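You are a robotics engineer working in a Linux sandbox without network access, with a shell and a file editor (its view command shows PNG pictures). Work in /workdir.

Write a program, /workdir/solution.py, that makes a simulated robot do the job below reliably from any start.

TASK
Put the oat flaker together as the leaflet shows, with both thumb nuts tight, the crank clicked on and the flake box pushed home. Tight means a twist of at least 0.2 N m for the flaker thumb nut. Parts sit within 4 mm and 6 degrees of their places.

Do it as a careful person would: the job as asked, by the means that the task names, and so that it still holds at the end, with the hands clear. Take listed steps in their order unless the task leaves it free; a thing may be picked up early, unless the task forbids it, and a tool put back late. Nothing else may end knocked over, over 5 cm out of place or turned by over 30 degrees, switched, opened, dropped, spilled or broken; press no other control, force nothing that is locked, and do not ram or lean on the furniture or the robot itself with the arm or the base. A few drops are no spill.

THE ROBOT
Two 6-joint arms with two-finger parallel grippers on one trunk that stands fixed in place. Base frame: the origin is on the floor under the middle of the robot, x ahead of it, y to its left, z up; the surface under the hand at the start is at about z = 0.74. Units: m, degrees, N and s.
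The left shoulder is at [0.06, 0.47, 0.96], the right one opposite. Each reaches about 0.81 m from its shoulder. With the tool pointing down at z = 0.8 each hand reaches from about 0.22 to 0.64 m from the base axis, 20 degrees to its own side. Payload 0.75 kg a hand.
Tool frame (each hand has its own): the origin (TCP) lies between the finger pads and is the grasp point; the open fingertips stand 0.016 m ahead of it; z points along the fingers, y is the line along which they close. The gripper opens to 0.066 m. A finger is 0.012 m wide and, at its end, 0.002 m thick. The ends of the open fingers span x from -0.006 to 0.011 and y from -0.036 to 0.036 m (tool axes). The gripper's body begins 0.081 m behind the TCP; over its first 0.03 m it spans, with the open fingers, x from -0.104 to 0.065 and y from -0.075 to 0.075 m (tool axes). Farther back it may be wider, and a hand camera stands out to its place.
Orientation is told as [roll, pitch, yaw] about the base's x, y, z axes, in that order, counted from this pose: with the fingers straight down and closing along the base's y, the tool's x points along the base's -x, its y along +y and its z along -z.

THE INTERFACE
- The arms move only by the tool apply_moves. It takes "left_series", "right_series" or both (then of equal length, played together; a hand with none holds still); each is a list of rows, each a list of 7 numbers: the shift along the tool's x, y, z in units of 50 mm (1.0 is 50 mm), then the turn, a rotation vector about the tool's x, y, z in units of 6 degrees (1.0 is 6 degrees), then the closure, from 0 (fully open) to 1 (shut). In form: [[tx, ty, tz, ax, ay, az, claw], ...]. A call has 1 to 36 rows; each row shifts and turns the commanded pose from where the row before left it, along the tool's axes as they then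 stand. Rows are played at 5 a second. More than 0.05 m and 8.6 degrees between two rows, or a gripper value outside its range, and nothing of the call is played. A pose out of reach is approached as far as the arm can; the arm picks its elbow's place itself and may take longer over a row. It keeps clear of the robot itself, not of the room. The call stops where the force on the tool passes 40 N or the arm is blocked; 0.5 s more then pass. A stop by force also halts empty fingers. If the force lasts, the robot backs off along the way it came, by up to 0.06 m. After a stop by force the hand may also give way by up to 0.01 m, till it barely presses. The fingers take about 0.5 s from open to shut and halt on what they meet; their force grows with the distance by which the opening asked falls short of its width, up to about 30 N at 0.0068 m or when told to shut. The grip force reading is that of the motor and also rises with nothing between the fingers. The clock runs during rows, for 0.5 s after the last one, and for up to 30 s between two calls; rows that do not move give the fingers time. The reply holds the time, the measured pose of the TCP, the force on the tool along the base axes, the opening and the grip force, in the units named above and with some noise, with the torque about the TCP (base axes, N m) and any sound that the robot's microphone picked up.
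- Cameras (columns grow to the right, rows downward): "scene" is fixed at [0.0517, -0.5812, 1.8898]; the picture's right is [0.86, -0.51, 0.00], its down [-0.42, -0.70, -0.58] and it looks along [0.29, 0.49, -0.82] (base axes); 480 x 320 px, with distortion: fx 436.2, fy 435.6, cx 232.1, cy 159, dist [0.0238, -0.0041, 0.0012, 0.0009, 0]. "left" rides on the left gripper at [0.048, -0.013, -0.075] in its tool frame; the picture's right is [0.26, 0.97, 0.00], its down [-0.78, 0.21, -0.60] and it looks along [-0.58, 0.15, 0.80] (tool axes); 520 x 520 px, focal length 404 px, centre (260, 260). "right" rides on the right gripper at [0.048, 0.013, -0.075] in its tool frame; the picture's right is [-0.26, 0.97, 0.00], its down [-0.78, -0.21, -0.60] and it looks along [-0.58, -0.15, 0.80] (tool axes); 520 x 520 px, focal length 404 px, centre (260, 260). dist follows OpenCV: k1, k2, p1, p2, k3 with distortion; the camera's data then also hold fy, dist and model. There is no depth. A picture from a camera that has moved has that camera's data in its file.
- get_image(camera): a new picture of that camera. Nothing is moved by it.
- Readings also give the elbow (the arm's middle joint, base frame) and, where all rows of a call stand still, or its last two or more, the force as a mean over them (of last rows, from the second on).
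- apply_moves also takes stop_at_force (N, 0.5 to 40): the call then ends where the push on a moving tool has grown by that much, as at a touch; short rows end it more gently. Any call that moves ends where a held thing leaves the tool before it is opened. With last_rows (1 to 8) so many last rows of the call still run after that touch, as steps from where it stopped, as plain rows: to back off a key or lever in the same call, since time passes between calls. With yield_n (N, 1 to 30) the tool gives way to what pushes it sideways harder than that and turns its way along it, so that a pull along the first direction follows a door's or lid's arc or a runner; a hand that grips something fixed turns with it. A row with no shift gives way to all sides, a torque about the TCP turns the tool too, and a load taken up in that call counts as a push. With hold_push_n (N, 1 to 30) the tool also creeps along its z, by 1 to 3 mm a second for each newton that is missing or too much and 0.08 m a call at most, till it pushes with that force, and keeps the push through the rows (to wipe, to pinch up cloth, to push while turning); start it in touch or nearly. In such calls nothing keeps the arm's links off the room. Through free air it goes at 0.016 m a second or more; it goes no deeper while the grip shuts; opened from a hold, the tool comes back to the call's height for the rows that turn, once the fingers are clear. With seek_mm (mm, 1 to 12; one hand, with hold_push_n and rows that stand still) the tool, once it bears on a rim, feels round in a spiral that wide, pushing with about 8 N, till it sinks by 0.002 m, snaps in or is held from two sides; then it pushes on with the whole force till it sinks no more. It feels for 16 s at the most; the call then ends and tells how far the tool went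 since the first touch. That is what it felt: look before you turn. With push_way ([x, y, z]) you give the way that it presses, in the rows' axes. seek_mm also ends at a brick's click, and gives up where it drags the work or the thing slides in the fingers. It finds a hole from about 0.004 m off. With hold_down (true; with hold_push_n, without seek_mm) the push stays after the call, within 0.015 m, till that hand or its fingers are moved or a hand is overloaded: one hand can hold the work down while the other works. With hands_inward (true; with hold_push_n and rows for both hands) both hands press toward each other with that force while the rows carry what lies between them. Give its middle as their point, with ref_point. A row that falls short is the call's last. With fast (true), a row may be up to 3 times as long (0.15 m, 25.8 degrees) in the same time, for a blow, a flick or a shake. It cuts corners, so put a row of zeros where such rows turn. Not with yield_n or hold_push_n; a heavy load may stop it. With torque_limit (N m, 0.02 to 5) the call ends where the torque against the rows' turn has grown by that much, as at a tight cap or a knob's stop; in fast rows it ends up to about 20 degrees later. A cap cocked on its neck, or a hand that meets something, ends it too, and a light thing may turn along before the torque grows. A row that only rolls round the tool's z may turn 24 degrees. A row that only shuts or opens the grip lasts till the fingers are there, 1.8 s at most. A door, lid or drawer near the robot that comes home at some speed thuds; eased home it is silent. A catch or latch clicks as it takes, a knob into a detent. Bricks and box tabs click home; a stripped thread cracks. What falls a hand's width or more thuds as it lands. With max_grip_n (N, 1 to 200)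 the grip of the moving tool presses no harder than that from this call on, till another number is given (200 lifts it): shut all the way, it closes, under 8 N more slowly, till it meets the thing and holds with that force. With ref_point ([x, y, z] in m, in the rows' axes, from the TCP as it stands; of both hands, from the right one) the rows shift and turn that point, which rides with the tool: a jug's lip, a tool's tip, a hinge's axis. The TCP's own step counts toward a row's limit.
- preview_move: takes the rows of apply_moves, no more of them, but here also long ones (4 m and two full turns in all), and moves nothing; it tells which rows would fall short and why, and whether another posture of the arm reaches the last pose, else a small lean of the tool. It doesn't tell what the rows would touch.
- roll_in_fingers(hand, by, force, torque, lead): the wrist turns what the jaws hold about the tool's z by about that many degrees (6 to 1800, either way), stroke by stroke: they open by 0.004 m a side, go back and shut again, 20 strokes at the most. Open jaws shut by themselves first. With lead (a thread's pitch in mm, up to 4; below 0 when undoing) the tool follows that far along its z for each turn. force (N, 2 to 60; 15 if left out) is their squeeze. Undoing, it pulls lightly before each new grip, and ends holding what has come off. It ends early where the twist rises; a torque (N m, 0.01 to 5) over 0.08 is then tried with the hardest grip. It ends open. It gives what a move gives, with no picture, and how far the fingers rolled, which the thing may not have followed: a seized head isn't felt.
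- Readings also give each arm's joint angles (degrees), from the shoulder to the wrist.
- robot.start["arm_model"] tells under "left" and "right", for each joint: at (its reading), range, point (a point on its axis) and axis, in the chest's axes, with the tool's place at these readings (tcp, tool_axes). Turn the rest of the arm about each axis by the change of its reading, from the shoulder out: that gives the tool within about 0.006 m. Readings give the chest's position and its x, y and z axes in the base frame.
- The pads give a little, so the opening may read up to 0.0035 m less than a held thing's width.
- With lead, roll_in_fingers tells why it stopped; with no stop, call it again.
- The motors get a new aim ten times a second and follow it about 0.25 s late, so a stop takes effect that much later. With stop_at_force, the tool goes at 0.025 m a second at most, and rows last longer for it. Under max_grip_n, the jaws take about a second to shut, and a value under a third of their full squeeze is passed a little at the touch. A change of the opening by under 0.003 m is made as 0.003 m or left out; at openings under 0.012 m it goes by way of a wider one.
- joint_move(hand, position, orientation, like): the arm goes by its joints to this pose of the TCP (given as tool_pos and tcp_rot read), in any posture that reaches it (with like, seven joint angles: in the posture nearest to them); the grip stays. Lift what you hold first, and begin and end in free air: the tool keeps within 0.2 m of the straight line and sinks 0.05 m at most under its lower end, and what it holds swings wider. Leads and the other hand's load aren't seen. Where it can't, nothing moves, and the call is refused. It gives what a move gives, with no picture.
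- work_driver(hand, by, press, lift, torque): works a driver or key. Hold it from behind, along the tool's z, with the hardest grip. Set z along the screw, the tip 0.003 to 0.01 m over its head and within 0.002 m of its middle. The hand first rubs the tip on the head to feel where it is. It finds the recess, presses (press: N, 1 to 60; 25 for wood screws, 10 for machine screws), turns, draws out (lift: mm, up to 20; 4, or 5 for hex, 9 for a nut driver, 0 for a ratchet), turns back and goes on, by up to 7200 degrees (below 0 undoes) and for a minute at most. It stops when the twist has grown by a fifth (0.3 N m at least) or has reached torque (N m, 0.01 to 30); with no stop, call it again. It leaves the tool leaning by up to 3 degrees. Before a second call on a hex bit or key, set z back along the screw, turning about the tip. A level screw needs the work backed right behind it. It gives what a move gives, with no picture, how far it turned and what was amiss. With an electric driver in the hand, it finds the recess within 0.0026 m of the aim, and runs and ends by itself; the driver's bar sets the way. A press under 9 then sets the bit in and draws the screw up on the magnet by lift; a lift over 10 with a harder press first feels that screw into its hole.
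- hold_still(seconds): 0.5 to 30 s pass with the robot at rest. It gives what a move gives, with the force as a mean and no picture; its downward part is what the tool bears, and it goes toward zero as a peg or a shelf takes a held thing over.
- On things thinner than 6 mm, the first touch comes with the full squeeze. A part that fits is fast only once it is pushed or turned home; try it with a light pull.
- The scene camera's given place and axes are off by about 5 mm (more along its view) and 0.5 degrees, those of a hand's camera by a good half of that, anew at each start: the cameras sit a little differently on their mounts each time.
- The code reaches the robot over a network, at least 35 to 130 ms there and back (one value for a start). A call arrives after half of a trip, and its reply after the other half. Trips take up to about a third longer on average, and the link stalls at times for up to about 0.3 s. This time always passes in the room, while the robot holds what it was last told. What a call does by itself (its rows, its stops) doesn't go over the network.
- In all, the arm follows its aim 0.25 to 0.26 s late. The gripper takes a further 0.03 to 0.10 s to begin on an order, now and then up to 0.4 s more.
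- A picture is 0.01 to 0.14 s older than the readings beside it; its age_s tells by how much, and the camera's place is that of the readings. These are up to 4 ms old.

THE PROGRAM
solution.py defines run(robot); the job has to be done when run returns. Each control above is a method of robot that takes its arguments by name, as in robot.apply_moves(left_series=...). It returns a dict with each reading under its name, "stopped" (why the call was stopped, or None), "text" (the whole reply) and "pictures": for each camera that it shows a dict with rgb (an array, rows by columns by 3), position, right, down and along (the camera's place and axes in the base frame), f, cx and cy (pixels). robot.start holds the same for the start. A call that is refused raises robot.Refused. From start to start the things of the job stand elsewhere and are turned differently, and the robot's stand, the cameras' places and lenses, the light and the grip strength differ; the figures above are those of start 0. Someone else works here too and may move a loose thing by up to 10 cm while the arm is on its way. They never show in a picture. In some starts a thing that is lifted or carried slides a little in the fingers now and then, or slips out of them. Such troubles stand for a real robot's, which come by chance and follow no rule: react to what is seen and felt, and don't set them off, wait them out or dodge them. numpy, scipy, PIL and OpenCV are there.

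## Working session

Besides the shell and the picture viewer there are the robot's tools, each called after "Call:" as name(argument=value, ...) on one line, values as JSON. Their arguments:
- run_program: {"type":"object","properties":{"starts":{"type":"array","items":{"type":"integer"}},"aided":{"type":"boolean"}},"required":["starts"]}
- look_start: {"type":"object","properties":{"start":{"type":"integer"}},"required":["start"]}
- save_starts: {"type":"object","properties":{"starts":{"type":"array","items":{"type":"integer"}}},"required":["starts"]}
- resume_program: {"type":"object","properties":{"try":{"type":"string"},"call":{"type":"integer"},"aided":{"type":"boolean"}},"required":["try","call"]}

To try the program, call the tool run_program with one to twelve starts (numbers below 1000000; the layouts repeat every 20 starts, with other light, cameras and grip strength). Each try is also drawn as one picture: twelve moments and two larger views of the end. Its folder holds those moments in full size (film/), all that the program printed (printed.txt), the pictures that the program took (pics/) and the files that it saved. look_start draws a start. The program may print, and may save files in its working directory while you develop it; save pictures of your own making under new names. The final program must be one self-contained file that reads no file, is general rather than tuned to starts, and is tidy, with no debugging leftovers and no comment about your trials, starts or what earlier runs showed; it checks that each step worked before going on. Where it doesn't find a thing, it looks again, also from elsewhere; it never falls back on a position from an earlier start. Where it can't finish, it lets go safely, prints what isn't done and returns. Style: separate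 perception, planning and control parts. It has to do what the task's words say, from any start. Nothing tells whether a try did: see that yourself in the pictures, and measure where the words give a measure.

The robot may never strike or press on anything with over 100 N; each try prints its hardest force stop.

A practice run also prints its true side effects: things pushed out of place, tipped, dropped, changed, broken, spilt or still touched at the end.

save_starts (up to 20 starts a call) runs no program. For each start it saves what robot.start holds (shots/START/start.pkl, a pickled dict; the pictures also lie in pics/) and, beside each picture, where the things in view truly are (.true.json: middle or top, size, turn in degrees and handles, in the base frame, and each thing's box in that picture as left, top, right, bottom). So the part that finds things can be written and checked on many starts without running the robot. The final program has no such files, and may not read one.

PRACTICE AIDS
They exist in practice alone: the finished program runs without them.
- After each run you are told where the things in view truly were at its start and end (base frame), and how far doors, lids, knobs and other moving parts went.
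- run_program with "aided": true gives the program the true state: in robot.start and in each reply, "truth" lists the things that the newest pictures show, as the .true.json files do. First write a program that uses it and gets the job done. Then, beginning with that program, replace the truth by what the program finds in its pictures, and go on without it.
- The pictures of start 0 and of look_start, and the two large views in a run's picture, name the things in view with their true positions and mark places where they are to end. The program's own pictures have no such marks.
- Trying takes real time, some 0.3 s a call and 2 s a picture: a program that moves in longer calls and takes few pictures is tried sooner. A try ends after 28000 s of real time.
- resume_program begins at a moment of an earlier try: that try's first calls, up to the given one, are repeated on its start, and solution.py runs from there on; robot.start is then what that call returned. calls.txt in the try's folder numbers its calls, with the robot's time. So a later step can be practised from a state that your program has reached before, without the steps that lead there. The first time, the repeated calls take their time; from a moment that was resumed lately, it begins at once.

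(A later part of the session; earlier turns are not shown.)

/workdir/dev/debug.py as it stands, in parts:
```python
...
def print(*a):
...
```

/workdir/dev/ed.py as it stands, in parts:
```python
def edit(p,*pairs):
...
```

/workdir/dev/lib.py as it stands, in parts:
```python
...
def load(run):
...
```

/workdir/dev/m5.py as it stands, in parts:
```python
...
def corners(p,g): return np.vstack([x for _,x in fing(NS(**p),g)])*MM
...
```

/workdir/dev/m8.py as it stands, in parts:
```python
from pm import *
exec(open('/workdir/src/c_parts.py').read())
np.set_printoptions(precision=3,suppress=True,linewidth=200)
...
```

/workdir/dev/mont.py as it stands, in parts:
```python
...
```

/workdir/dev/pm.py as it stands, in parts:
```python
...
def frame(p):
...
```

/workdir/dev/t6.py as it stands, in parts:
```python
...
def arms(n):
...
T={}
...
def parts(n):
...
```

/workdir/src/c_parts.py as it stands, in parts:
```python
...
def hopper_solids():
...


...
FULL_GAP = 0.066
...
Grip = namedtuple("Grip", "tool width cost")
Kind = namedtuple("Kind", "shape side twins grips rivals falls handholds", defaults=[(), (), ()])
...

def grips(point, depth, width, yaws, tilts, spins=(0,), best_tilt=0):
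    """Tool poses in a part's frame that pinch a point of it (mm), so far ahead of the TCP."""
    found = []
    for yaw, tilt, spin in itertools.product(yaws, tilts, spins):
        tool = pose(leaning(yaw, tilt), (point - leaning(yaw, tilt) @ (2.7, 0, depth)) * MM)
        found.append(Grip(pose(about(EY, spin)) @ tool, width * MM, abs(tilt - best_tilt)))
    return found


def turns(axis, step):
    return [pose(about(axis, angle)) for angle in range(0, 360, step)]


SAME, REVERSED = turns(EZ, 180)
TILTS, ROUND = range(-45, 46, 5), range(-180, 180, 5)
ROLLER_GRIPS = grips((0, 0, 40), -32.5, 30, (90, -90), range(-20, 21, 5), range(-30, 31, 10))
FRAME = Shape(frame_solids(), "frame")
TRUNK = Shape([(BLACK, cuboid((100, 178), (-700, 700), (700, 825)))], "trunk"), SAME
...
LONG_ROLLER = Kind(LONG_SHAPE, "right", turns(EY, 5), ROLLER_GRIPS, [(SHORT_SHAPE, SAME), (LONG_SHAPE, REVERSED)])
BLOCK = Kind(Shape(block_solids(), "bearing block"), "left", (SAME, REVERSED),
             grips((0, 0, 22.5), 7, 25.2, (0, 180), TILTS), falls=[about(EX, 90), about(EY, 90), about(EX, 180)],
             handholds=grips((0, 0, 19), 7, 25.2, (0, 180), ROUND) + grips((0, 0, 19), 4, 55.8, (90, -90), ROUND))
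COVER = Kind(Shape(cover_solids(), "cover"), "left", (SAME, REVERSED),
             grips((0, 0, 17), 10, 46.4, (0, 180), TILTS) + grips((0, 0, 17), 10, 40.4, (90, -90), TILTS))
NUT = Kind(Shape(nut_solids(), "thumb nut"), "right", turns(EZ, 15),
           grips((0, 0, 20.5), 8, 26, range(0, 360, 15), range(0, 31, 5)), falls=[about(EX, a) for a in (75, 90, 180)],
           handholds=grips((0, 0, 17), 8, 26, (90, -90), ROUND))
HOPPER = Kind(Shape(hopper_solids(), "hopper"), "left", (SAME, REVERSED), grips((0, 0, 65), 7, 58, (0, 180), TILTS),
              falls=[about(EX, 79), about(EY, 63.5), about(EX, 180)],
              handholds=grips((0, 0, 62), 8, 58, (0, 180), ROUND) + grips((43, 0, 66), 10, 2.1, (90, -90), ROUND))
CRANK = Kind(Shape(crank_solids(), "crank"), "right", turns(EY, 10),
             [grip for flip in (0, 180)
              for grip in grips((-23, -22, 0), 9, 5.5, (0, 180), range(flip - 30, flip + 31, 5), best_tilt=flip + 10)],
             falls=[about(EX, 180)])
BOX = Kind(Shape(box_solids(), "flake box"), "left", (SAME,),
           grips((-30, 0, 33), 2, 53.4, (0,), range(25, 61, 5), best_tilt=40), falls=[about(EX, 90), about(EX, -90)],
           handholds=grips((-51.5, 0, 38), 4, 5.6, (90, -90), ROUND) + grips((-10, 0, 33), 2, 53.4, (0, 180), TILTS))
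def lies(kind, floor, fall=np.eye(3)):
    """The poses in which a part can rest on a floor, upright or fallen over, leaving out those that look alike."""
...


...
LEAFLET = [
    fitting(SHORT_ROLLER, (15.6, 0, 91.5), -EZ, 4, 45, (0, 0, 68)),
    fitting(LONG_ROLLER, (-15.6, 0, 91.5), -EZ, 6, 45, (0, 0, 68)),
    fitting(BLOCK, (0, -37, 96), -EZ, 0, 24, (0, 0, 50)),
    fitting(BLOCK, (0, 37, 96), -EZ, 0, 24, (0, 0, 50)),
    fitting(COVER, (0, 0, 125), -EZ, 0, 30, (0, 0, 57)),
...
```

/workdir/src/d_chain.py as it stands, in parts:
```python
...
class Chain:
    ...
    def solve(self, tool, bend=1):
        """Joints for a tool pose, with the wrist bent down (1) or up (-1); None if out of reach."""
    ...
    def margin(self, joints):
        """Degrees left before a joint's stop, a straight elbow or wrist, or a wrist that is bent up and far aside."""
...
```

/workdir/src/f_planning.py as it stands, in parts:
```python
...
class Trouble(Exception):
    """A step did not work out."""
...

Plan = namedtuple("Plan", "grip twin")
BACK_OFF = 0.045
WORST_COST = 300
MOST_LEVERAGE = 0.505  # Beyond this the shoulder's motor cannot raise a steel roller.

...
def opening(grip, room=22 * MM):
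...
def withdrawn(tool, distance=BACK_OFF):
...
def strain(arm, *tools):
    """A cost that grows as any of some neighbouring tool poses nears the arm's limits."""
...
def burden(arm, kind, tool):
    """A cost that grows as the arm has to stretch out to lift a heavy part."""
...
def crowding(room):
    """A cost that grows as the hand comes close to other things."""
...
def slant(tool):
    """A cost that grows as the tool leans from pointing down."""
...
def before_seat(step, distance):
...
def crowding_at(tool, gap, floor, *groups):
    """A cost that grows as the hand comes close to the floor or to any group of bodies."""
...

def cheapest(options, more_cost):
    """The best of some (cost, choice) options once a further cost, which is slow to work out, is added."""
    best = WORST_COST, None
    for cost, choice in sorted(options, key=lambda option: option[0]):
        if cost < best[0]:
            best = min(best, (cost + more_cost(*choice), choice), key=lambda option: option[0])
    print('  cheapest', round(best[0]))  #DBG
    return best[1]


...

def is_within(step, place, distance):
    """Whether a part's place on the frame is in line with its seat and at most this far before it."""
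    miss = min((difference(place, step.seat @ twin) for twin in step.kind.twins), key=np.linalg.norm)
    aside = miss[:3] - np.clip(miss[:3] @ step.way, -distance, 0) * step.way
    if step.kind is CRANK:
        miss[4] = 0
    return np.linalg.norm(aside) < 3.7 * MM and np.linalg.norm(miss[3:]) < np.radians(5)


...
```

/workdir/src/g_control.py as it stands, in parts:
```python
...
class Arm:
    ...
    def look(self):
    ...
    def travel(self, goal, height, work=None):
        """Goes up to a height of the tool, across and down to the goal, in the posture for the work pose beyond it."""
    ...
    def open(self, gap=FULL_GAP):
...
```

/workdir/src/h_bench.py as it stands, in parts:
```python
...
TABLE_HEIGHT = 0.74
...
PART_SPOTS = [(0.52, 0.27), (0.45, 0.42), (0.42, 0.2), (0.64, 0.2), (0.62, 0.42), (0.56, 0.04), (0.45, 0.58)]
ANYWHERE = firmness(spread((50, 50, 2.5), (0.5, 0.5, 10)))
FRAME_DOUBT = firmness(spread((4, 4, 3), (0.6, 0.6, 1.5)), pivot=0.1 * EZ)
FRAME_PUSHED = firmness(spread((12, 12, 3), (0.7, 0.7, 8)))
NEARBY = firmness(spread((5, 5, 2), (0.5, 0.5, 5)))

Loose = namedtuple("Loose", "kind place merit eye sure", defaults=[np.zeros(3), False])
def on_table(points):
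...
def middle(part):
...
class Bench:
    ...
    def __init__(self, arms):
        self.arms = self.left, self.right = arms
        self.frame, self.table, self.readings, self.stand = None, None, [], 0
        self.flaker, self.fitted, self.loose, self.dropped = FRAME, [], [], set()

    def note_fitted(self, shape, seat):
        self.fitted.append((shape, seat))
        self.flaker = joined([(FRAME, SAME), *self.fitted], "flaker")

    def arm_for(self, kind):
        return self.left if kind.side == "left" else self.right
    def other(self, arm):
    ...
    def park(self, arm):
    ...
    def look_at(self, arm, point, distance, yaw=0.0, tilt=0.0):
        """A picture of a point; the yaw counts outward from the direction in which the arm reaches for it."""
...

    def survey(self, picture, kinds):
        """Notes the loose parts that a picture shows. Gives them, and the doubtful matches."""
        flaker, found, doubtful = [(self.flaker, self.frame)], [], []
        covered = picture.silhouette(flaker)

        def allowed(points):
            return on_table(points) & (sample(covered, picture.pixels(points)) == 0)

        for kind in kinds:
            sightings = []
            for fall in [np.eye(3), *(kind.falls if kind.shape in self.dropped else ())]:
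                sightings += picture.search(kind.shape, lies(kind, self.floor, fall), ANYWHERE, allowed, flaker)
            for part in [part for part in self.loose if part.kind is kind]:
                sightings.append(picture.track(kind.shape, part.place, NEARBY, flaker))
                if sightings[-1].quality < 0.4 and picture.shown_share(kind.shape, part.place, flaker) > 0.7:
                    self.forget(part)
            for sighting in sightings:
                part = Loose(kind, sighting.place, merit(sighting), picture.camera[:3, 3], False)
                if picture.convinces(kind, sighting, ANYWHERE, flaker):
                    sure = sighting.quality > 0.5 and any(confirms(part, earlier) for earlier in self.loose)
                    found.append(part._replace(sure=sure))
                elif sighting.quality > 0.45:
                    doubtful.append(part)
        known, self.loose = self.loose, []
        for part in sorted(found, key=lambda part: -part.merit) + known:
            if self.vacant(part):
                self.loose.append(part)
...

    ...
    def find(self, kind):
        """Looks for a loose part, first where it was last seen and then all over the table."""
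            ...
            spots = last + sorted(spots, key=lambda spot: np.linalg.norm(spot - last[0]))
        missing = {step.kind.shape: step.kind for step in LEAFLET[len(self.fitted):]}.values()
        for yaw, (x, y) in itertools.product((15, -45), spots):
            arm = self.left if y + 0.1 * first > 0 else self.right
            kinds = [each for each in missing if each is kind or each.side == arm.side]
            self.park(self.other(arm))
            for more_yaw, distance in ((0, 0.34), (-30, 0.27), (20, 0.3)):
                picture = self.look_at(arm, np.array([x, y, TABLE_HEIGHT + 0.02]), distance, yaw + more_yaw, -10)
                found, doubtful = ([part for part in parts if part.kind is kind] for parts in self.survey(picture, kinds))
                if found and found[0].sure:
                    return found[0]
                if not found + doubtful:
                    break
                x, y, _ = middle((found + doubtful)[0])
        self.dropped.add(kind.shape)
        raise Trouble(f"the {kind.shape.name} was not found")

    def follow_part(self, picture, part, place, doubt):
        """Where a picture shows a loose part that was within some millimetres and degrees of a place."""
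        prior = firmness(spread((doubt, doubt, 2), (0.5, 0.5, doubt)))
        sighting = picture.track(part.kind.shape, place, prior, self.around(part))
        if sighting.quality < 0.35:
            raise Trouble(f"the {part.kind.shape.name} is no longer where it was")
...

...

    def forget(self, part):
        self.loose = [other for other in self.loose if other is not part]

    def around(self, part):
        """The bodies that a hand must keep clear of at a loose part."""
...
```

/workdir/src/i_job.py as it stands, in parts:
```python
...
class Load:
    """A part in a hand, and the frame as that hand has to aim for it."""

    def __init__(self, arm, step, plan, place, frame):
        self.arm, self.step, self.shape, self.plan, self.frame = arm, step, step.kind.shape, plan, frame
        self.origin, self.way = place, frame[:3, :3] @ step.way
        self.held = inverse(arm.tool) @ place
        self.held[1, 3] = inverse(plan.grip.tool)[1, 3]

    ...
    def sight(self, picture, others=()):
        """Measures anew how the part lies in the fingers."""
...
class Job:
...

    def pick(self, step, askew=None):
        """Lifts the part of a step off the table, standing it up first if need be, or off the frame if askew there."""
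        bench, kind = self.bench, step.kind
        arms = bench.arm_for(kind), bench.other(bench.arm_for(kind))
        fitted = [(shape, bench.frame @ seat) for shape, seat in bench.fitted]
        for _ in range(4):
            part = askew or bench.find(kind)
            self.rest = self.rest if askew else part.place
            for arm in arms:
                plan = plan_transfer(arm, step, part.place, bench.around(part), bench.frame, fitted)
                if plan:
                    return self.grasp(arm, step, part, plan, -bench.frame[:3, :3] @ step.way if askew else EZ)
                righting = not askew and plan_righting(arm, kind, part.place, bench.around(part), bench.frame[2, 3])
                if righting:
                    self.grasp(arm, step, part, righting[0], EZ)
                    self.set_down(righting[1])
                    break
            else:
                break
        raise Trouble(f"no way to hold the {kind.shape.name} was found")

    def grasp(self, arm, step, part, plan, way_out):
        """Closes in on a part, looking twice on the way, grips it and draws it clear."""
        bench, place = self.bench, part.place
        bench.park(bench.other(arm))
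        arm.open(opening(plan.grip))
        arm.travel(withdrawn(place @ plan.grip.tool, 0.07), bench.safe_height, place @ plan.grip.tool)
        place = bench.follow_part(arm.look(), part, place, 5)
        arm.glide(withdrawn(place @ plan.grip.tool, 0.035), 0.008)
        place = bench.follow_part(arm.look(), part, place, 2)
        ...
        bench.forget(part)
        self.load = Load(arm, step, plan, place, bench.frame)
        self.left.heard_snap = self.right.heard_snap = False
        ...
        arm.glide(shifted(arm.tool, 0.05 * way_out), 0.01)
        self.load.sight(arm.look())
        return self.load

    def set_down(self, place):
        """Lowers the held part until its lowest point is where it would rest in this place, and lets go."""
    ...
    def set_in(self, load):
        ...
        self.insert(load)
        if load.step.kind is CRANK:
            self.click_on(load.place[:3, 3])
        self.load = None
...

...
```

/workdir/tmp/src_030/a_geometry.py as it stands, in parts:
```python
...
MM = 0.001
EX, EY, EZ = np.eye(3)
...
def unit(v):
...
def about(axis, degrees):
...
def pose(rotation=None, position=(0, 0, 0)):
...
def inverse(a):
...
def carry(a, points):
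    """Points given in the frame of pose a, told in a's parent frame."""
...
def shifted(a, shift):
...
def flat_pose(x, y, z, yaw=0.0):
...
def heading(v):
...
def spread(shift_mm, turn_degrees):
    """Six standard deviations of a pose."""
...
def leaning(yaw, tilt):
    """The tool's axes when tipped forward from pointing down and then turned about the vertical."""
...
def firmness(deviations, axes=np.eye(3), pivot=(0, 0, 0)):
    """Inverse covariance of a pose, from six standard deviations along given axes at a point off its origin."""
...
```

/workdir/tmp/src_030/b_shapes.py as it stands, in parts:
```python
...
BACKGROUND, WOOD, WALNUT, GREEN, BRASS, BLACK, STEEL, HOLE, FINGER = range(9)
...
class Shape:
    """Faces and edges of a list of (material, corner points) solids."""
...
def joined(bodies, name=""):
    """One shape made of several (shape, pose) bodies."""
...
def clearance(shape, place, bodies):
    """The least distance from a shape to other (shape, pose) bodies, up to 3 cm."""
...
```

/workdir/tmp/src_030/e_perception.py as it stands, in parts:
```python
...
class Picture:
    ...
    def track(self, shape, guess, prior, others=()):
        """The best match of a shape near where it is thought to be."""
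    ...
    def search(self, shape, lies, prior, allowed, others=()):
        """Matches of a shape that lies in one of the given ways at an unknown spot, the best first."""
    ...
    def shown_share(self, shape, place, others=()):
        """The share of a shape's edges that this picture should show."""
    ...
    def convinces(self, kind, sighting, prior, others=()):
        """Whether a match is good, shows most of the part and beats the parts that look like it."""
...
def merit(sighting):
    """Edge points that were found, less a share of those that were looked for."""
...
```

```bash
cd /workdir
cd dev && cat > t16.py <<'E'
from lib import *
for kind in (BLOCK,COVER,NUT,HOPPER,CRANK,BOX,LONG_ROLLER):
    sh=kind.shape; lo,hi=sh.corners.min(0),sh.corners.max(0)
    P=np.random.default_rng(0).uniform(lo,hi,(200000,3)); H=sh.planes[:,:3]@P.T+sh.planes[:,3:]
    w=np.zeros(len(P))
    for (a,b),(m,_) in zip(sh.solids,sh.recipe):
        if m!=HOLE: w=np.maximum(w,(H[a:b].max(0)<0)*1.0)
    com=(P*w[:,None]).sum(0)/w.sum()
    hull=ConvexHull(sh.corners); eq=hull.equations
    # gradient descent of the height from random directions -> basins
    D=np.random.default_rng(1).normal(size=(1500,3)); D/=np.linalg.norm(D,axis=1)[:,None]
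    V=sh.corners[hull.vertices]-com
    for it in range(1500):
        v=V[(D@V.T).argmax(1)]; g=v-(v*D).sum(1)[:,None]*D; D-=g/np.linalg.norm(g,axis=1)[:,None]*(0.01 if it<1000 else 0.002); D/=np.linalg.norm(D,axis=1)[:,None]
    up=-D
    if kind in (BLOCK,HOPPER,COVER): up[:,:2]=np.abs(up[:,:2])
    if kind is NUT: up=np.c_[0*up[:,0],np.hypot(up[:,0],up[:,1]),up[:,2]]
    if kind is LONG_ROLLER: up=np.c_[0*up[:,0],up[:,1],np.hypot(up[:,0],up[:,2])]
    groups=[]
    for u in up:
        for g in groups:
            if g[0]@u>.998: g.append(u); break
        else: groups.append([u])
    print(sh.name,com*1000)
    for g in sorted(groups,key=len,reverse=True):
        u=unit(np.mean(g,0)); print('   up',u,f'{np.degrees(np.arccos(u[2])):.1f}',f'{len(g)/15:.0f}%')
E
python t16.py
```

```text
bearing block [ 0.01 -0.04 16.64]
   up [0. 1. 0.] 90.0 27%
   up [0.   0.97 0.26] 75.0 23%
   up [ 0.  0. -1.] 179.9 23%
   up [0. 0. 1.] 0.1 13%
   up [0.84 0.   0.54] 57.6 8%
   up [1. 0. 0.] 90.0 6%
cover [ 0.02 -0.03  4.92]
   up [0. 0. 1.] 0.1 48%
   up [ 0.  0. -1.] 179.9 44%
   up [ 0.  1. -0.] 90.0 4%
   up [ 1.  0. -0.] 90.0 4%
thumb nut [-0.   -0.01 15.47]
   up [0.   0.96 0.27] 74.4 44%
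   up [0. 1. 0.] 90.0 31%
   up [ 0.  0. -1.] 179.9 18%
   up [0. 0. 1.] 0.1 8%
hopper [ 0.14  0.05 42.88]
   up [0.   0.98 0.19] 78.9 44%
   up [0.89 0.   0.45] 63.5 32%
   up [ 0.  0. -1.] 179.9 20%
   up [0. 0. 1.] 0.1 4%
crank [-34.91 -34.33   0.04]
   up [ 0.01 -0.    1.  ] 0.4 47%
   up [ 0.01 -0.   -1.  ] 179.6 41%
   up [ 0.35 -0.93  0.  ] 90.0 7%
   up [-0.63  0.77 -0.08] 94.8 2%
   up [-0.63  0.77  0.08] 85.2 2%
   up [ 0.92 -0.4  -0.  ] 90.0 1%
   up [ 0.33 -0.91  0.25] 75.4 0%
   up [ 0.33 -0.91 -0.25] 104.7 0%
   up [ 0.94 -0.31  0.12] 82.9 0%
   up [-0.5   0.62 -0.6 ] 127.0 0%
   up [-0.38  0.49  0.79] 38.2 0%
   up [-0.04  0.06  1.  ] 4.1 0%
   up [-0.21  0.27 -0.94] 160.0 0%
   up [ 0.94 -0.31 -0.13] 97.2 0%
   up [-0.57  0.7   0.44] 64.0 0%
   up [-0.54  0.67 -0.51] 120.5 0%
   up [-0.25  0.32  0.92] 23.8 0%
   up [-0.37  0.47 -0.8 ] 143.6 0%
   up [-0.29  0.37 -0.88] 151.8 0%
   up [-0.16  0.21 -0.96] 164.7 0%
   up [-0.57  0.7  -0.44] 116.1 0%
   up [-0.43  0.55  0.71] 44.4 0%
flake box [-12.38  -0.03  20.05]
   up [0. 0. 1.] 0.0 33%
   up [-0.07  0.   -1.  ] 175.9 22%
   up [-0.  1. -0.] 90.0 21%
   up [-0. -1.  0.] 90.0 20%
   up [-1. -0.  0.] 90.0 4%
   up [-0.   -0.78  0.63] 51.0 0%
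long roller [ 0.01 -2.45  0.04]
   up [ 0. -0.  1.] 0.0 100%
   up [ 0. -1.  0.] 89.9 0%
   up [0. 1. 0.] 89.9 0%
```

```bash
cd /workdir && cp -r src tmp/src_031 && cat dev/ed.py && python - <<'E'
from dev.ed import edit
edit('c_parts.py',
'''def grips(point, depth, width, yaws, tilts, spins=(0,), best_tilt=0):''',
'''def grips(point, depth, width, yaws, tilts, spins=(0,), best_tilt=0, cost=0):''',
'''width * MM, abs(tilt - best_tilt)))''','''width * MM, cost + abs(tilt - best_tilt)))''',
'''ROLLER_GRIPS = grips((0, 0, 40), -32.5, 30, (90, -90), range(-20, 21, 5), range(-30, 31, 10))
''','''ROLLER_GRIPS = (grips((0, 0, 40), -32.5, 30, (90, -90), range(-20, 21, 5), range(-30, 31, 10))
                + grips((0, 0, 25), -22, 30, (90, -90), (-30, 30), range(-30, 31, 10), cost=20))
''',
('''             grips((0, 0, 22.5), 7, 25.2''','''COVER = Kind'''),
'''             grips((0, 0, 22.5), 7, 25.2, (0, 180), TILTS) + grips((0, 0, 25), 11.5, 25.2, (0, 180), TILTS, cost=25),
             falls=[about(EX, angle) for angle in (75, 90, 180)] + [about(EY, angle) for angle in (58, 90)],
             handholds=grips((0, 0, 19), 7, 25.2, (0, 180), ROUND) + grips((0, 0, 19), 4, 55.8, (90, -90), ROUND))
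''',
'''HOPPER = Kind(Shape(hopper_solids(), "hopper"), "left", (SAME, REVERSED), grips((0, 0, 65), 7, 58, (0, 180), TILTS),
''','''HOPPER = Kind(Shape(hopper_solids(), "hopper"), "left", (SAME, REVERSED),
              grips((0, 0, 65), 7, 58, (0, 180), TILTS)
              + [grip for x in (-43, 43) for grip in grips((x, 0, 66), 10, 2.1, (90, -90), TILTS, cost=35)],
''',
'''grips((43, 0, 66), 10, 2.1, (90, -90), ROUND))''','''grips((43, 0, 66), 10, 2.1, (90, -90), ROUND))''')
E
sed -n 95,130p src/c_parts.py
```

```text
def edit(p,*pairs):
    p='/workdir/'+(p if '/' in p else 'src/'+p); s=open(p).read()
    for a,b in zip(pairs[::2],pairs[1::2]):
        if isinstance(a,tuple): i=s.index(a[0]); j=s.index(a[1],i+1) if a[1] else len(s); s=s[:i]+b+s[j:]
        else: assert s.count(a)==1,(a,s.count(a)); s=s.replace(a,b)
    open(p,'w').write(s)
    return [pose(about(axis, angle)) for angle in range(0, 360, step)]


SAME, REVERSED = turns(EZ, 180)
TILTS, ROUND = range(-45, 46, 5), range(-180, 180, 5)
ROLLER_GRIPS = (grips((0, 0, 40), -32.5, 30, (90, -90), range(-20, 21, 5), range(-30, 31, 10))
                + grips((0, 0, 25), -22, 30, (90, -90), (-30, 30), range(-30, 31, 10), cost=20))
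FRAME = Shape(frame_solids(), "frame")
TRUNK = Shape([(BLACK, cuboid((100, 178), (-700, 700), (700, 825)))], "trunk"), SAME
SHORT_SHAPE, LONG_SHAPE = Shape(roller_solids(46), "short roller"), Shape(roller_solids(76), "long roller")

SHORT_ROLLER = Kind(SHORT_SHAPE, "right", [a @ b for a in turns(EY, 5) for b in (SAME, REVERSED)], ROLLER_GRIPS,
                    [(LONG_SHAPE, SAME), (LONG_SHAPE, REVERSED)])
LONG_ROLLER = Kind(LONG_SHAPE, "right", turns(EY, 5), ROLLER_GRIPS, [(SHORT_SHAPE, SAME), (LONG_SHAPE, REVERSED)])
BLOCK = Kind(Shape(block_solids(), "bearing block"), "left", (SAME, REVERSED),
             grips((0, 0, 22.5), 7, 25.2, (0, 180), TILTS) + grips((0, 0, 25), 11.5, 25.2, (0, 180), TILTS, cost=25),
             falls=[about(EX, angle) for angle in (75, 90, 180)] + [about(EY, angle) for angle in (58, 90)],
             handholds=grips((0, 0, 19), 7, 25.2, (0, 180), ROUND) + grips((0, 0, 19), 4, 55.8, (90, -90), ROUND))
COVER = Kind(Shape(cover_solids(), "cover"), "left", (SAME, REVERSED),
             grips((0, 0, 17), 10, 46.4, (0, 180), TILTS) + grips((0, 0, 17), 10, 40.4, (90, -90), TILTS))
NUT = Kind(Shape(nut_solids(), "thumb nut"), "right", turns(EZ, 15),
           grips((0, 0, 20.5), 8, 26, range(0, 360, 15), range(0, 31, 5)), falls=[about(EX, a) for a in (75, 90, 180)],
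           handholds=grips((0, 0, 17), 8, 26, (90, -90), ROUND))
HOPPER = Kind(Shape(hopper_solids(), "hopper"), "left", (SAME, REVERSED),
              grips((0, 0, 65), 7, 58, (0, 180), TILTS)
              + [grip for x in (-43, 43) for grip in grips((x, 0, 66), 10, 2.1, (90, -90), TILTS, cost=35)],
              falls=[about(EX, 79), about(EY, 63.5), about(EX, 180)],
              handholds=grips((0, 0, 62), 8, 58, (0, 180), ROUND) + grips((43, 0, 66), 10, 2.1, (90, -90), ROUND))
CRANK = Kind(Shape(crank_solids(), "crank"), "right", turns(EY, 10),
             [grip for flip in (0, 180)
              for grip in grips((-23, -22, 0), 9, 5.5, (0, 180), range(flip - 30, flip + 31, 5), best_tilt=flip + 10)],
             falls=[about(EX, 180)])
BOX = Kind(Shape(box_solids(), "flake box"), "left", (SAME,),
           grips((-30, 0, 33), 2, 53.4, (0,), range(25, 61, 5), best_tilt=40), falls=[about(EX, 90), about(EX, -90)],
           handholds=grips((-51.5, 0, 38), 4, 5.6, (90, -90), ROUND) + grips((-10, 0, 33), 2, 53.4, (0, 180), TILTS))
```

```bash
cd /workdir && python - <<'E'
from dev.ed import edit
edit('c_parts.py',
('''def grips(point,''','''def turns('''),
'''def grips(points, depth, width, yaws, tilts, spins=(0,), best_tilt=0, cost=0):
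    """Tool poses in a part's frame that pinch a point of it (mm), so far ahead of the TCP."""
    found = []
    for point, yaw, tilt, spin in itertools.product(np.atleast_2d(points), yaws, tilts, spins):
        tool = pose(leaning(yaw, tilt), (point - leaning(yaw, tilt) @ (2.7, 0, depth)) * MM)
        found.append(Grip(pose(about(EY, spin)) @ tool, width * MM, cost + abs(tilt - best_tilt)))
    return found


''',
'''             handholds=grips((0, 0, 19), 7, 25.2, (0, 180), ROUND) + grips((0, 0, 19), 4, 55.8, (90, -90), ROUND))''',
'''             handholds=grips((0, 0, 19), 10, 25.2, (0, 180), ROUND)
             + grips([(0, -11, 22), (0, 11, 22)], 9, 55.8, (90, -90), ROUND, cost=10))''',
'''              + [grip for x in (-43, 43) for grip in grips((x, 0, 66), 10, 2.1, (90, -90), TILTS, cost=35)],''',
'''              + grips([(-43, 0, 66), (43, 0, 66)], 10, 2.1, (90, -90), TILTS, cost=35),''',
''' + grips((43, 0, 66), 10, 2.1, (90, -90), ROUND))''',''')''')
edit('c_parts.py',''', ROUND, cost=10))''',''', ROUND))''')
edit('f_planning.py',
'''Plan = namedtuple("Plan", "grip twin")
BACK_OFF = 0.045
WORST_COST = 300
''','''Plan = namedtuple("Plan", "cost arm grip twin rest gap", defaults=[None, None, SAME, None, FULL_GAP])
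NO_PLAN = Plan(300)
RELAYING_COST = 70
BACK_OFF = 0.045
''',
('''def cheapest(options''','''def is_within('''),
'''def cheapest(plans, worked_out, best=NO_PLAN):
    """The best of some plans once each is worked out in full, which is slow and only adds to its cost."""
    for plan in sorted(plans, key=lambda each: each.cost):
        if plan.cost < best.cost:
            best = min(best, worked_out(plan), key=lambda each: each.cost)
    return best


def remembering(work):
    """Makes a slow function of a pose answer at once for a pose that it has met before."""
    known = {}

    def answer(place, *more):
        key = tuple(place.round(5).flat)
        if key not in known:
            known[key] = work(place, *more)
        return known[key]

    return answer


class Handling:
    """Works out how an arm can move the part of a step, among other things around it and those already fitted."""

    def __init__(self, arm, step, around, frame, fitted):
        self.arm, self.step, self.kind, self.frame, self.floor = arm, step, step.kind, frame, frame[2, 3]
        self.around, self.fitted = [*around, TRUNK], [(shape, frame @ seat) for shape, seat in fitted]
        self.passage, self.seating, self.transfer = map(remembering, (self.passage, self.seating, self.transfer))

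    def plan(self, place, spots):
        """The best way to go on with a part: to its seat or, if that is too awkward, to a better place first."""
        print('  direct', self.arm.side, round(self.transfer(place).cost))  #DBG
        return self.relaying(place, spots, self.transfer(place))

    def reaching(self, tool):
        return slant(tool) + strain(self.arm, tool, withdrawn(tool)) + burden(self.arm, self.kind, tool)

    def passage(self, tool, grip):
        """The cost and the gap with which the fingers best pass between a part and its neighbours."""
        gaps = [(cost, opening(grip, room * MM)) for cost, room in ((0, 22), (8, 14), (20, 9))]
        return min((cost + 0.5 * crowding_at(tool, gap, self.floor, self.around), gap) for cost, gap in gaps)

    def seating(self, tool, grip):
        return crowding_at(tool, opening(grip, 8 * MM), self.floor, [(FRAME, self.frame), TRUNK], self.fitted)

    def transfer(self, place):
        """The grip that suits both picking a part up and bringing it to its seat."""
        step, plans = self.step, []
        put, wait = self.frame @ before_seat(step, step.free), self.frame @ shifted(step.seat, step.wait)
        for grip in self.kind.grips:
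            cost = grip.cost + self.reaching(place @ grip.tool)
            for twin in self.kind.twins if cost < NO_PLAN.cost else ():
                tool = put @ twin @ grip.tool
                if tool[2, 2] < -0.45:
                    more = slant(tool) + strain(self.arm, tool, wait @ twin @ grip.tool) + 8 * tool[0, 0]
                    plans.append(Plan(cost + more, self.arm, grip, twin))

        def worked_out(plan):
            more, gap = self.passage(place @ plan.grip.tool, plan.grip)
            return plan._replace(cost=plan.cost + more + self.seating(put @ plan.twin @ plan.grip.tool, plan.grip), gap=gap)

        return cheapest(plans, worked_out)

    def rests(self, spots, tips):
        """Poses in which to set a part down on some spots, tipped in one of some ways."""
        shape = self.kind.shape
        for spot, tip, yaw in itertools.product(spots, tips, range(-180, 180, 30)):
            rotation = about(EZ, yaw) @ tip
            x, y, _ = spot - rotation @ shape.middle
            yield pose(rotation, (x, y, self.floor + 3.5 * MM - (shape.corners @ rotation[2]).min()))

    def relaying(self, place, spots, best):
        """A way to set a part down anew, upright or, if it stands on its head, on its side; unless the best is cheaper."""
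        plans, on_head = [], place[2, 2] < -0.5 and self.kind.handholds
        for grip in [*self.kind.grips, *self.kind.handholds]:
            tool = place @ grip.tool
            cost = RELAYING_COST + self.reaching(tool)
            if cost < best.cost and abs(tool[2, 1]) < 0.2:
                tips = [about(grip.tool[:3, 1], angle) for angle in ((85, -85) if on_head else (0,))]
                plans += [Plan(cost + self.reaching(rest @ grip.tool), self.arm, grip, rest=rest)
                          for rest in self.rests([carry(place, self.kind.shape.middle), *spots], tips)]

        def worked_out(plan):
            more, gap = self.passage(place @ plan.grip.tool, plan.grip)
            more += self.passage(plan.rest @ plan.grip.tool, plan.grip)[0]
            more += crowding(clearance(self.kind.shape, plan.rest, self.around) - 5 * MM)
            more += 0.0 if on_head else self.transfer(plan.rest).cost
            return plan._replace(cost=plan.cost + more, gap=gap)

        return cheapest(plans, worked_out, best)


''')
edit('i_job.py',
'''    def __init__(self, arm, step, plan, place, frame):
        self.arm, self.step, self.shape, self.plan, self.frame = arm, step, step.kind.shape, plan, frame
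        self.origin, self.way = place, frame[:3, :3] @ step.way
        self.held = inverse(arm.tool) @ place
''','''    def __init__(self, step, plan, place, frame):
        self.arm, self.step, self.shape, self.plan, self.frame = plan.arm, step, step.kind.shape, plan, frame
        self.origin, self.way = place, frame[:3, :3] @ step.way
        self.held = inverse(self.arm.tool) @ place
''',
('''    def pick(self''','''        place = bench.follow_part(arm.look(), part, place, 5)'''),
'''    def pick(self, step, askew=None):
        """Lifts the part of a step off the table, laying it anew first if need be, or off the frame if askew there."""
        bench, kind = self.bench, step.kind
        for _ in range(4):
            part = askew or bench.find(kind)
            self.rest = self.rest if askew else part.place
            plan = self.plan_for(step, part)
            self.grasp(step, part, plan, -bench.frame[:3, :3] @ step.way if askew else EZ)
            if plan.rest is None:
                return self.load
            self.set_down(plan.rest)
        raise Trouble(f"the {kind.shape.name} does not come to lie handily")

    def plan_for(self, step, part):
        bench, first = self.bench, self.bench.arm_for(step.kind)
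        for arm in first, bench.other(first):
            plan = Handling(arm, step, bench.around(part), bench.frame, bench.fitted).plan(part.place, bench.spots_for(part))
            if plan is not NO_PLAN:
                _a = part.place @ plan.grip.tool; _b = (bench.frame @ step.seat @ plan.twin if plan.rest is None else plan.rest) @ plan.grip.tool; print(f'plan {step.kind.shape.name} cost {plan.cost:.0f} width {plan.grip.width * 1000:.0f} gap {plan.gap * 1000:.0f} pick z', _a[:3, 2], f'x{heading(_a[:3, 0]):.0f} m{arm.margin(_a):.0f} put z', _b[:3, 2], f'x{heading(_b[:3, 0]):.0f} m{arm.margin(_b):.0f}', '' if plan.rest is None else f'RELAY {np.round(plan.rest[:3, 3] * 1000)} {heading(plan.rest[:, 0]):.0f}')  #DBG
                return plan
        raise Trouble(f"no way to hold the {step.kind.shape.name} was found")

    def grasp(self, step, part, plan, way_out):
        """Closes in on a part, looking twice on the way, grips it and draws it clear."""
        bench, arm, place = self.bench, plan.arm, part.place
        bench.park(bench.other(arm))
        arm.open(plan.gap)
        arm.travel(withdrawn(place @ plan.grip.tool, 0.07), bench.safe_height, place @ plan.grip.tool)
''',
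'''Load(arm, step, plan, place, bench.frame)''','''Load(step, plan, place, bench.frame)''',
'''        self.load.sight(arm.look())
        return self.load
''','''        self.load.sight(arm.look())
''',
'''        if load.step.kind is CRANK:
            self.click_on''','''        if load.step.kind is CRANK and load.arm is self.right:
            self.click_on''')
edit('h_bench.py',
'''ANYWHERE = firmness(spread((50, 50, 2.5), (0.5, 0.5, 10)))
''','',
'''NEARBY = firmness(spread((5, 5, 2), (0.5, 0.5, 5)))
''','',
'''        self.flaker, self.fitted, self.loose, self.dropped = FRAME, [], [], set()
''','''        self.flaker, self.fitted, self.loose, self.found, self.dropped = FRAME, [], [], [], set()

    @property
    def missing(self):
        """The kinds of parts that are still to be fitted, by their shapes."""
        return {step.kind.shape: step.kind for step in LEAFLET[len(self.fitted):]}
''',
'''        self.flaker = joined([(FRAME, SAME), *self.fitted], "flaker")
''','''        self.flaker = joined([(FRAME, SAME), *self.fitted], "flaker")
        self.loose = [part for part in self.loose if part.kind.shape in self.missing]
''',
'''    def survey(self, picture, kinds):''','''    def resting(self, kind, shift, yaw):
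        """The prior for a loose part within so many mm and degrees: flat on its floor, unless it may have tumbled."""
        rise, tilt = (4, 5) if kind.shape in self.dropped else (2.2, 0.5)
        return firmness(spread((shift, shift, rise), (tilt, tilt, yaw)))

    def survey(self, picture, kinds):''',
('''            sightings = []
''','''                    sure = sighting'''),
'''            sightings, anywhere = [], self.resting(kind, 50, 10)
            for fall in [np.eye(3), *(kind.falls if kind.shape in self.dropped else ())]:
                sightings += picture.search(kind.shape, lies(kind, self.floor, fall), anywhere, allowed, flaker)
            for part in [part for part in self.loose if part.kind is kind]:
                sightings.append(picture.track(kind.shape, part.place, self.resting(kind, 5, 5), flaker))
                if sightings[-1].quality < 0.4 and picture.shown_share(kind.shape, part.place, flaker) > 0.7:
                    self.forget(part)
            for sighting in [each for each in sightings if on_table(each.place[:3, 3])]:
                part = Loose(kind, sighting.place, merit(sighting), picture.camera[:3, 3], False)
                if picture.convinces(kind, sighting, anywhere, flaker):
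''',
('''        missing = {step.kind.shape''','''        self.dropped.add(kind.shape)
        raise'''),
'''        for yaw, (x, y) in itertools.product((15, -45), spots):
            for more_yaw, distance in ((0, 0.34), (-30, 0.27), (20, 0.3)):
                arm = self.left if y + 0.1 * first > 0 else self.right
                kinds = [each for each in self.missing.values() if each is kind or each.side == arm.side]
                self.park(self.other(arm))
                picture = self.look_at(arm, np.array([x, y, TABLE_HEIGHT + 0.02]), distance, yaw + more_yaw, -10)
                found, doubtful = ([part for part in parts if part.kind is kind] for parts in self.survey(picture, kinds))
                if found and found[0].sure:
                    self.found.append(found[0])
                    return found[0]
                if not found + doubtful:
                    break
                x, y, _ = middle((found + doubtful)[0])
''',
'''        prior = firmness(spread((doubt, doubt, 2), (0.5, 0.5, doubt)))
        sighting = picture.track(part.kind.shape, place, prior, self.around(part))
''','''        sighting = picture.track(part.kind.shape, place, self.resting(part.kind, doubt, doubt), self.around(part))
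''',
'''    def forget(self, part):''','''    def spots_for(self, part):
        """Spots where parts about as large have stood level, so that there is flat room for this one."""
        return [middle(other) for other in self.found
                if other.kind.shape.radius > 0.7 * part.kind.shape.radius and other.place[2, 2] > 0.999]

    def forget(self, part):''')
E
cat > dev/t12.py <<'E'
from t6 import *
import lib
rec=[]
lib.print=lambda *a: rec.append(a)
def go(i,cases):
    row=[]; t=time.time()
    for n,fr in cases:
        A=dict(zip(('left','right'),arms(n))); P=parts(n); frame=flat_pose(fr[0],fr[1],.74,fr[2]); st=LEAFLET[i]; rec.clear()
        me=[p for p in P if p.kind is st.kind]
        if not me: row.append('-'); continue
        later={s.kind.shape for s in LEAFLET[i+1:]}
        H=Handling(A[st.kind.side],st,[(FRAME,frame)]+[(p.kind.shape,p.place) for p in P if p is not me[0] and p.kind.shape in later],frame,[(s.kind.shape,s.seat@(pose(about(EY,-90)) if s.kind is CRANK else SAME)) for s in LEAFLET[:i]])
        p=H.plan(me[0].place,[middle(p) for p in P if p.kind.shape not in later and p.kind.shape.radius>.7*st.kind.shape.radius])
        row.append(f"{p.cost:.0f}"+('' if p is NO_PLAN else ('R' if p.rest is not None else '')+(f'g{(p.gap-p.grip.width)*1000:.0f}' if p.gap<opening(p.grip) else '')+(f'c{p.grip.cost:.0f}' if p.grip.cost>24 else '')))
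    print(st.kind.shape.name,' '.join(row),f'| {(time.time()-t)/len(cases):.1f}s',flush=True)
ALL=[(n,(.425,.02,0)) for n in range(20)]
ODD=[(4,(x,y,a)) for x,y,a in ((.39,0,0),(.40,-.02,13),(.40,0.05,-10),(.425,.08,0),(.425,.12,0),(.425,0.05,-12),(.425,0.05,12))]
if __name__=='__main__': exec(sys.argv[1])
E
cd dev; (timeout 550 python t12.py "for i in (0,1): go(i,ALL+ODD)" & timeout 550 python t12.py "for i in range(2,10): go(i,ALL+ODD)"; wait)
```

```text
bearing block 36c25 36c25 36c25 36c25 40c25 36c25 36c25 49c25 36c25 36c25 36c25 36c25 36c25 36c25 36c25 37c25 36c25 49c25 36c25 36c25 41c25 300 3 2 -8 10 31 | 0.3s
short roller 21 21 22 21 58g14 22 21 21 21 22 79g14 33g14 21 21 21 22 21 33g14 21 21 56g14 55g14 59g14 132g14 300 70g14 69g14 | 0.5s
bearing block -7 -7 -7 -7 -7 -7 -7 -7 -7 -7 -7 -7 -7 -7 -7 -7 4 -7 -7 -7 -8 3 -8 -8 -8 -8 -8 | 0.1s
cover 19 19 19 19 19 19 19 21 20 19 19 19 19 20 19 19 19 19 19 19 17 26 -7 -8 -8 2 6 | 0.1s
long roller 36 36 36 36 39 36 36 36 36 36 39 36 36 36 36 44 36 36 36 36 39 41 47 50 68 54 41 | 0.5s
thumb nut 34 34 34 34 33 33 34 34 34 34 34 34 34 34 34 34 34 34 34 34 17 5 44c30 79c30 300 50c30 38c25 | 0.8s
thumb nut 26 26 26 26 26 26 26 26 26 26 26 26 26 26 26 26 26 26 26 26 9 10 27 48c30 300 32 42c30 | 0.8s
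hopper 32 31 32 31 31 31 31 31 32 83c65 31 56c30 31 32 33c25 31 31 53c45 31 31 30 62c50 2 0 -8 11 20 | 0.1s
crank 23 23 23 23 23 23 23 23 23 23 23 23 23 23 23 23 23 23 23 23 23 23 23 23 23 23 23 | 0.2s
flake box 23 23 45 23 55 36 33 23 33 23 56 25 33 33 23 33 23 56 33 33 55 56 56 55 55 56 56 | 0.1s
```

```bash
cd /workdir/dev && python - <<'E'
from t6 import *
import subprocess
names=sorted({k[0] for k in T}); print(names)
fin={}
for d in glob.glob('/workdir/runs/03[01]_start*'):
    n=int(d.split('start')[1])%20
    for l in open(d+'/trace.txt'):
        if 'track flaker' in l: fin[n]=l.split(' at ')[1].split(']')[0][1:]+l.split(' at ')[1].split(']')[1][:6]; break
for n in range(20):
    g=lambda k:' '.join(f'{p[0]*1000:4.0f} {p[1]*1000:4.0f} {y:4.0f}' for p,y in T.get((k,n),[]))
    print(n,'|',g('flaker frame'),'|',g('flaker fittings tray'),'|',g('flaker parts tray'),'|',fin.get(n))
E
```

```text
['bearing block', 'crank', 'flake box', 'flaker cover', 'flaker fittings tray', 'flaker leaflet', 'flaker parts tray', 'flaker thumb nut', 'hopper', 'long-axle roller', 'oat flaker frame', 'short-axle roller']
0 |  |  466 -215 -102 |  485  332  -75 | 428.2   4.2 740.2 -0.7 
1 |  |  439 -278  -97 |  430  319  -66 | 432.7   0.9 739.1 1.5 [
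2 |  |  483 -230  -90 |  491  325  -91 | 430.1  -7.9 739.9 0.2 [
3 |  |  464 -320  -85 |  472  308  -75 | 435.2   6.8 739.5 6.0 [
4 |  |  494 -182  -88 |  475  324 -101 | 417.8   8.6 739.  -1.2 
5 |  |  483 -259  -74 |  471  329  -90 | 421.9  -3.1 739.9 -0.8 
6 |  |  424 -219  -94 |  434  346  -82 | 418.1  -9.8 740.6 0.6 [
7 |  |  399 -181  -93 |  428  430 -116 | 419.5  18.5 739.3 0.5 [
8 |  |  491 -330  -84 |  464  295  -84 | 449.6   5.  738.7 2.6 [
9 |  |  527 -309 -106 |  525  216  -90 | 430.3  -2.8 738.9 8.9 [
10 |  |  520 -198 -103 |  517  439  -83 | 434.4  36.7 740.1 -2.3 
11 |  |  |  522  249  -89 | 434.1  -0.6 739.6 7.9 [
12 |  |  454 -215  -95 |  455  333  -83 | 442.3   2.9 740.2 -0.3 
13 |  |  485 -340  -81 |  465  300  -87 | 427.3   4.3 737.7 6.1 [
14 |  |  464 -260  -96 |  492  218  -88 | 419.8   1.8 737.9 7.0 [
15 |  |  437 -151 -100 |  438  401  -90 | 432.7  61.4 740.8 0.3 [
16 |  |  432 -337 -109 |  433  190  -85 | 430.1 -17.1 739.2 -0.3 
17 |  |  522 -261  -93 |  564  436 -100 | 418.6  -3.2 737.8 -1.8 
18 |  |  458 -322  -95 |  502  331  -82 | 434.8  -7.5 740.2 6.3 [
19 |  |  446 -328  -91 |  451  277  -94 | 435.5   6.  739.6 6.6 [
```

```bash
cd /workdir && python - <<'E'
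from dev.ed import edit
edit('c_parts.py','''ROLLER_GRIPS = (grips((0, 0, 40), -32.5, 30, (90, -90), range(-20, 21, 5), range(-30, 31, 10))
                + grips((0, 0, 25), -22, 30, (90, -90), (-30, 30), range(-30, 31, 10), cost=20))
''','''ROLLER_GRIPS = grips((0, 0, 40), -32.5, 30, (90, -90), range(-20, 21, 5), range(-30, 31, 10))
''','TILTS, cost=25)','TILTS, cost=40)')
E
cd dev; python t12.py "go(2,ALL[:8]+[(4,(x,y,0)) for x,y in ((.418,-.01),(.43,-.017),(.45,.005),(.44,-.02),(.41,-.02))])"; grep -h "plan bearing" -B1 ../runs/031_start{25,29,36,37}/trace.txt | cut -c1-150; cat > t17.py <<'E'
from t12 import *
A=arms(4)[0]; st=LEAFLET[2]; frame=flat_pose(.425,0.0,.74,0)
H=Handling(A,st,[],frame,[(s.kind.shape,s.seat) for s in LEAFLET[:2]])
for g in BLOCK.grips:
    tool=frame@st.seat@g.tool; wait=frame@shifted(st.seat,st.wait)@g.tool
    s=strain(A,tool,wait)
    if s<300: print(g.cost,tool[:3,2],f'x{tool[0,0]:.1f} slant{slant(tool):.0f} strain{s:.0f} seat{H.seating(tool,g):.0f}',np.degrees(A.chain.solve(tool)),np.degrees(A.chain.solve(wait)))
E
python t17.py
```

```text
bearing block 36c25 36c25 36c25 36c25 40c25 36c25 36c25 49c25 65c35 85c40 67c35 105c40 77c35 | 0.7s
[176]   cheapest 60
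[176] plan bearing block pick z [-0.5   0.   -0.87] x-0 m9 put z [ 0.5  -0.01 -0.87] x179 m7 room [8.5, 7.3] 1 1
--
[215]   cheapest 7
[215] plan bearing block pick z [ 0.09 -0.   -1.  ] x180 m22 put z [ 0.09 -0.   -1.  ] x179 m10 room [10.3, 4.5] 1 1
--
[180]   cheapest 99
[180] plan bearing block pick z [ 0.64 -0.   -0.77] x180 m20 put z [ 0.64  0.1  -0.77] x-171 m5 room [8.4, 6.9] 1 1
--
[225]   cheapest 8
[225] plan bearing block pick z [ 0.09 -0.   -1.  ] x180 m30 put z [ 0.09  0.01 -1.  ] x-171 m10 room [10.3, 4.5] 1 1
--
[171]   cheapest 89
[171] plan bearing block pick z [ 0.64  0.06 -0.77] x-175 m34 put z [ 0.64 -0.   -0.77] x180 m6 room [8.4, 6.9] 1 1
--
[225]   cheapest 19
[225] plan bearing block pick z [-0.26 -0.02 -0.97] x6 m34 put z [ 0.26 -0.   -0.97] x180 m11 room [9.3, 5.7] 1 1
--
[195]   cheapest 67
[195] plan bearing block pick z [-0.49  0.09 -0.87] x170 m19 put z [ 0.5  -0.01 -0.87] x-2 m8 room [8.5, 7.3] 1 1
--
[245]   cheapest 8
[245] plan bearing block pick z [ 0.17 -0.03 -0.98] x170 m27 put z [ 0.17 -0.   -0.98] x178 m12 room [9.2, 5.4] 1 1
25 [ 0.42  0.   -0.91] x-0.9 slant8 strain43 seat0 [-61.1  -23.16  29.55  22.85  72.31 -65.95] [-61.1  -23.9   21.42  22.03  80.51 -62.47]
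30 [ 0.5   0.   -0.87] x-0.9 slant9 strain14 seat0 [-62.51 -25.38  35.42  28.63  67.77 -70.67] [-62.51 -27.23  29.37  27.37  74.76 -66.76]
35 [ 0.57  0.   -0.82] x-0.8 slant10 strain3 seat0 [-63.89 -26.86  40.14  34.87  64.29 -75.93] [-63.89 -29.42  35.33  33.14  70.4  -71.47]
40 [ 0.64  0.   -0.77] x-0.8 slant14 strain0 seat0 [-65.23 -27.77  44.04  41.49  61.76 -81.64] [-65.23 -30.86  40.15  39.32  67.08 -76.62]
45 [ 0.71  0.   -0.71] x-0.7 slant24 strain0 seat0 [-66.49 -28.19  47.26  48.38  60.16 -87.65] [-66.49 -31.74  44.14  45.82  64.7  -82.14]
45 [ 0.71 -0.   -0.71] x0.7 slant24 strain0 seat0 [-66.85 -28.23  48.11  48.74  59.88  91.39] [-66.85 -31.91  45.2   46.17  64.34  96.87]
40 [ 0.64 -0.   -0.77] x0.8 slant14 strain0 seat0 [-65.61 -27.95  45.07  41.83  61.37  97.4 ] [-65.61 -31.18  41.42  39.64  66.59 102.4 ]
35 [ 0.57 -0.   -0.82] x0.8 slant10 strain1 seat0 [-64.3  -27.19  41.39  35.18  63.77 103.13] [-64.3  -29.92  36.88  33.43  69.75 107.57]
30 [ 0.5  -0.   -0.87] x0.9 slant9 strain9 seat0 [-62.93 -25.89  36.94  28.9   67.09 108.42] [-62.93 -27.98  31.31  27.61  73.89 112.29]
25 [ 0.42 -0.   -0.91] x0.9 slant8 strain32 seat0 [-61.53 -23.92  31.46  23.07  71.42 113.17] [-61.53 -25.07  24.11  22.22  79.26 116.55]
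65 [ 0.42  0.   -0.91] x-0.9 slant8 strain46 seat0 [-61.27 -23.77  29.47  22.8   73.01 -65.83] [-61.27 -24.2   20.74  22.01  81.48 -62.25]
70 [ 0.5   0.   -0.87] x-0.9 slant9 strain15 seat0 [-62.71 -26.06  35.49  28.55  68.4  -70.55] [-62.71 -27.71  29.05  27.31  75.56 -66.56]
75 [ 0.57  0.   -0.82] x-0.8 slant10 strain3 seat0 [-64.13 -27.59  40.33  34.76  64.86 -75.8 ] [-64.13 -29.98  35.21  33.06  71.1  -71.28]
80 [ 0.64  0.   -0.77] x-0.8 slant14 strain0 seat0 [-65.5  -28.53  44.31  41.35  62.29 -81.5 ] [-65.5  -31.48  40.16  39.2   67.72 -76.43]
85 [ 0.71  0.   -0.71] x-0.7 slant24 strain0 seat0 [-66.79 -28.96  47.61  48.21  60.65 -87.51] [-66.79 -32.39  44.26  45.68  65.29 -81.95]
85 [ 0.71 -0.   -0.71] x0.7 slant24 strain0 seat0 [-67.16 -29.    48.46  48.56  60.37  91.53] [-67.16 -32.56  45.33  46.01  64.92  97.07]
80 [ 0.64 -0.   -0.77] x0.8 slant14 strain0 seat0 [-65.88 -28.7   45.34  41.69  61.9   97.54] [-65.88 -31.8   41.44  39.52  67.22 102.59]
75 [ 0.57 -0.   -0.82] x0.8 slant10 strain1 seat0 [-64.54 -27.92  41.57  35.07  64.34 103.26] [-64.54 -30.48  36.76  33.34  70.45 107.76]
70 [ 0.5  -0.   -0.87] x0.9 slant9 strain10 seat0 [-63.13 -26.58  37.01  28.82  67.72 108.54] [-63.13 -28.47  31.01  27.55  74.68 112.48]
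65 [ 0.42 -0.   -0.91] x0.9 slant8 strain34 seat0 [-61.69 -24.53  31.39  23.02  72.11 113.29] [-61.69 -25.41  23.51  22.18  80.2  116.75]
```

```bash
cd /workdir/dev && cat > t17.py <<'E'
from t12 import *
A=dict(zip(('left','right'),arms(int(sys.argv[1])))); P=parts(2)
for yaw in (-8,0,10):
  for x in (.405,.425,.45,.48):
    row=[]
    for y in (-.05,-.025,0,.025,.05,.075,.1):
        frame=flat_pose(x,y,.74,yaw); c=[]
        for i in (0,2,5,7):
            st=LEAFLET[i]; me=[p for p in P if p.kind is st.kind][0]
            c.append((round(Handling(A[st.kind.side],st,[],frame,[(s.kind.shape,s.seat) for s in LEAFLET[:i]]).transfer(me.place).cost),i))
        row.append('%3d/%d'%max(c))
    print(yaw,x,' '.join(row),flush=True)
E
python t17.py 4
```

```text
-8 0.405  82/2  51/2  34/2  34/5  45/5  63/5 300/5
-8 0.425 102/2  58/2  41/2  38/5  46/5  98/0 300/5
-8 0.45 135/2  73/2  50/2  44/5  68/0 300/5 300/5
-8 0.48 300/2 104/2  65/2  63/0 300/5 300/5 300/5
0 0.405 157/2  73/2  44/2  29/5  40/5  55/0 300/5
0 0.425 300/2  91/2  52/2  35/5  44/5  85/0 300/5
0 0.45 300/2 124/2  68/2  43/2  63/0 300/5 300/5
0 0.48 300/2 300/2  99/2  60/0 106/0 300/5 300/5
10 0.405 300/2 300/2  72/2  38/2  35/5  54/0 100/0
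10 0.425 300/2 300/2  94/2  50/2  39/5  73/0 300/5
10 0.45 300/2 300/2 140/2  67/2  57/0  98/0 300/5
10 0.48 300/2 300/2 300/2 107/2  98/0 300/5 300/5
```

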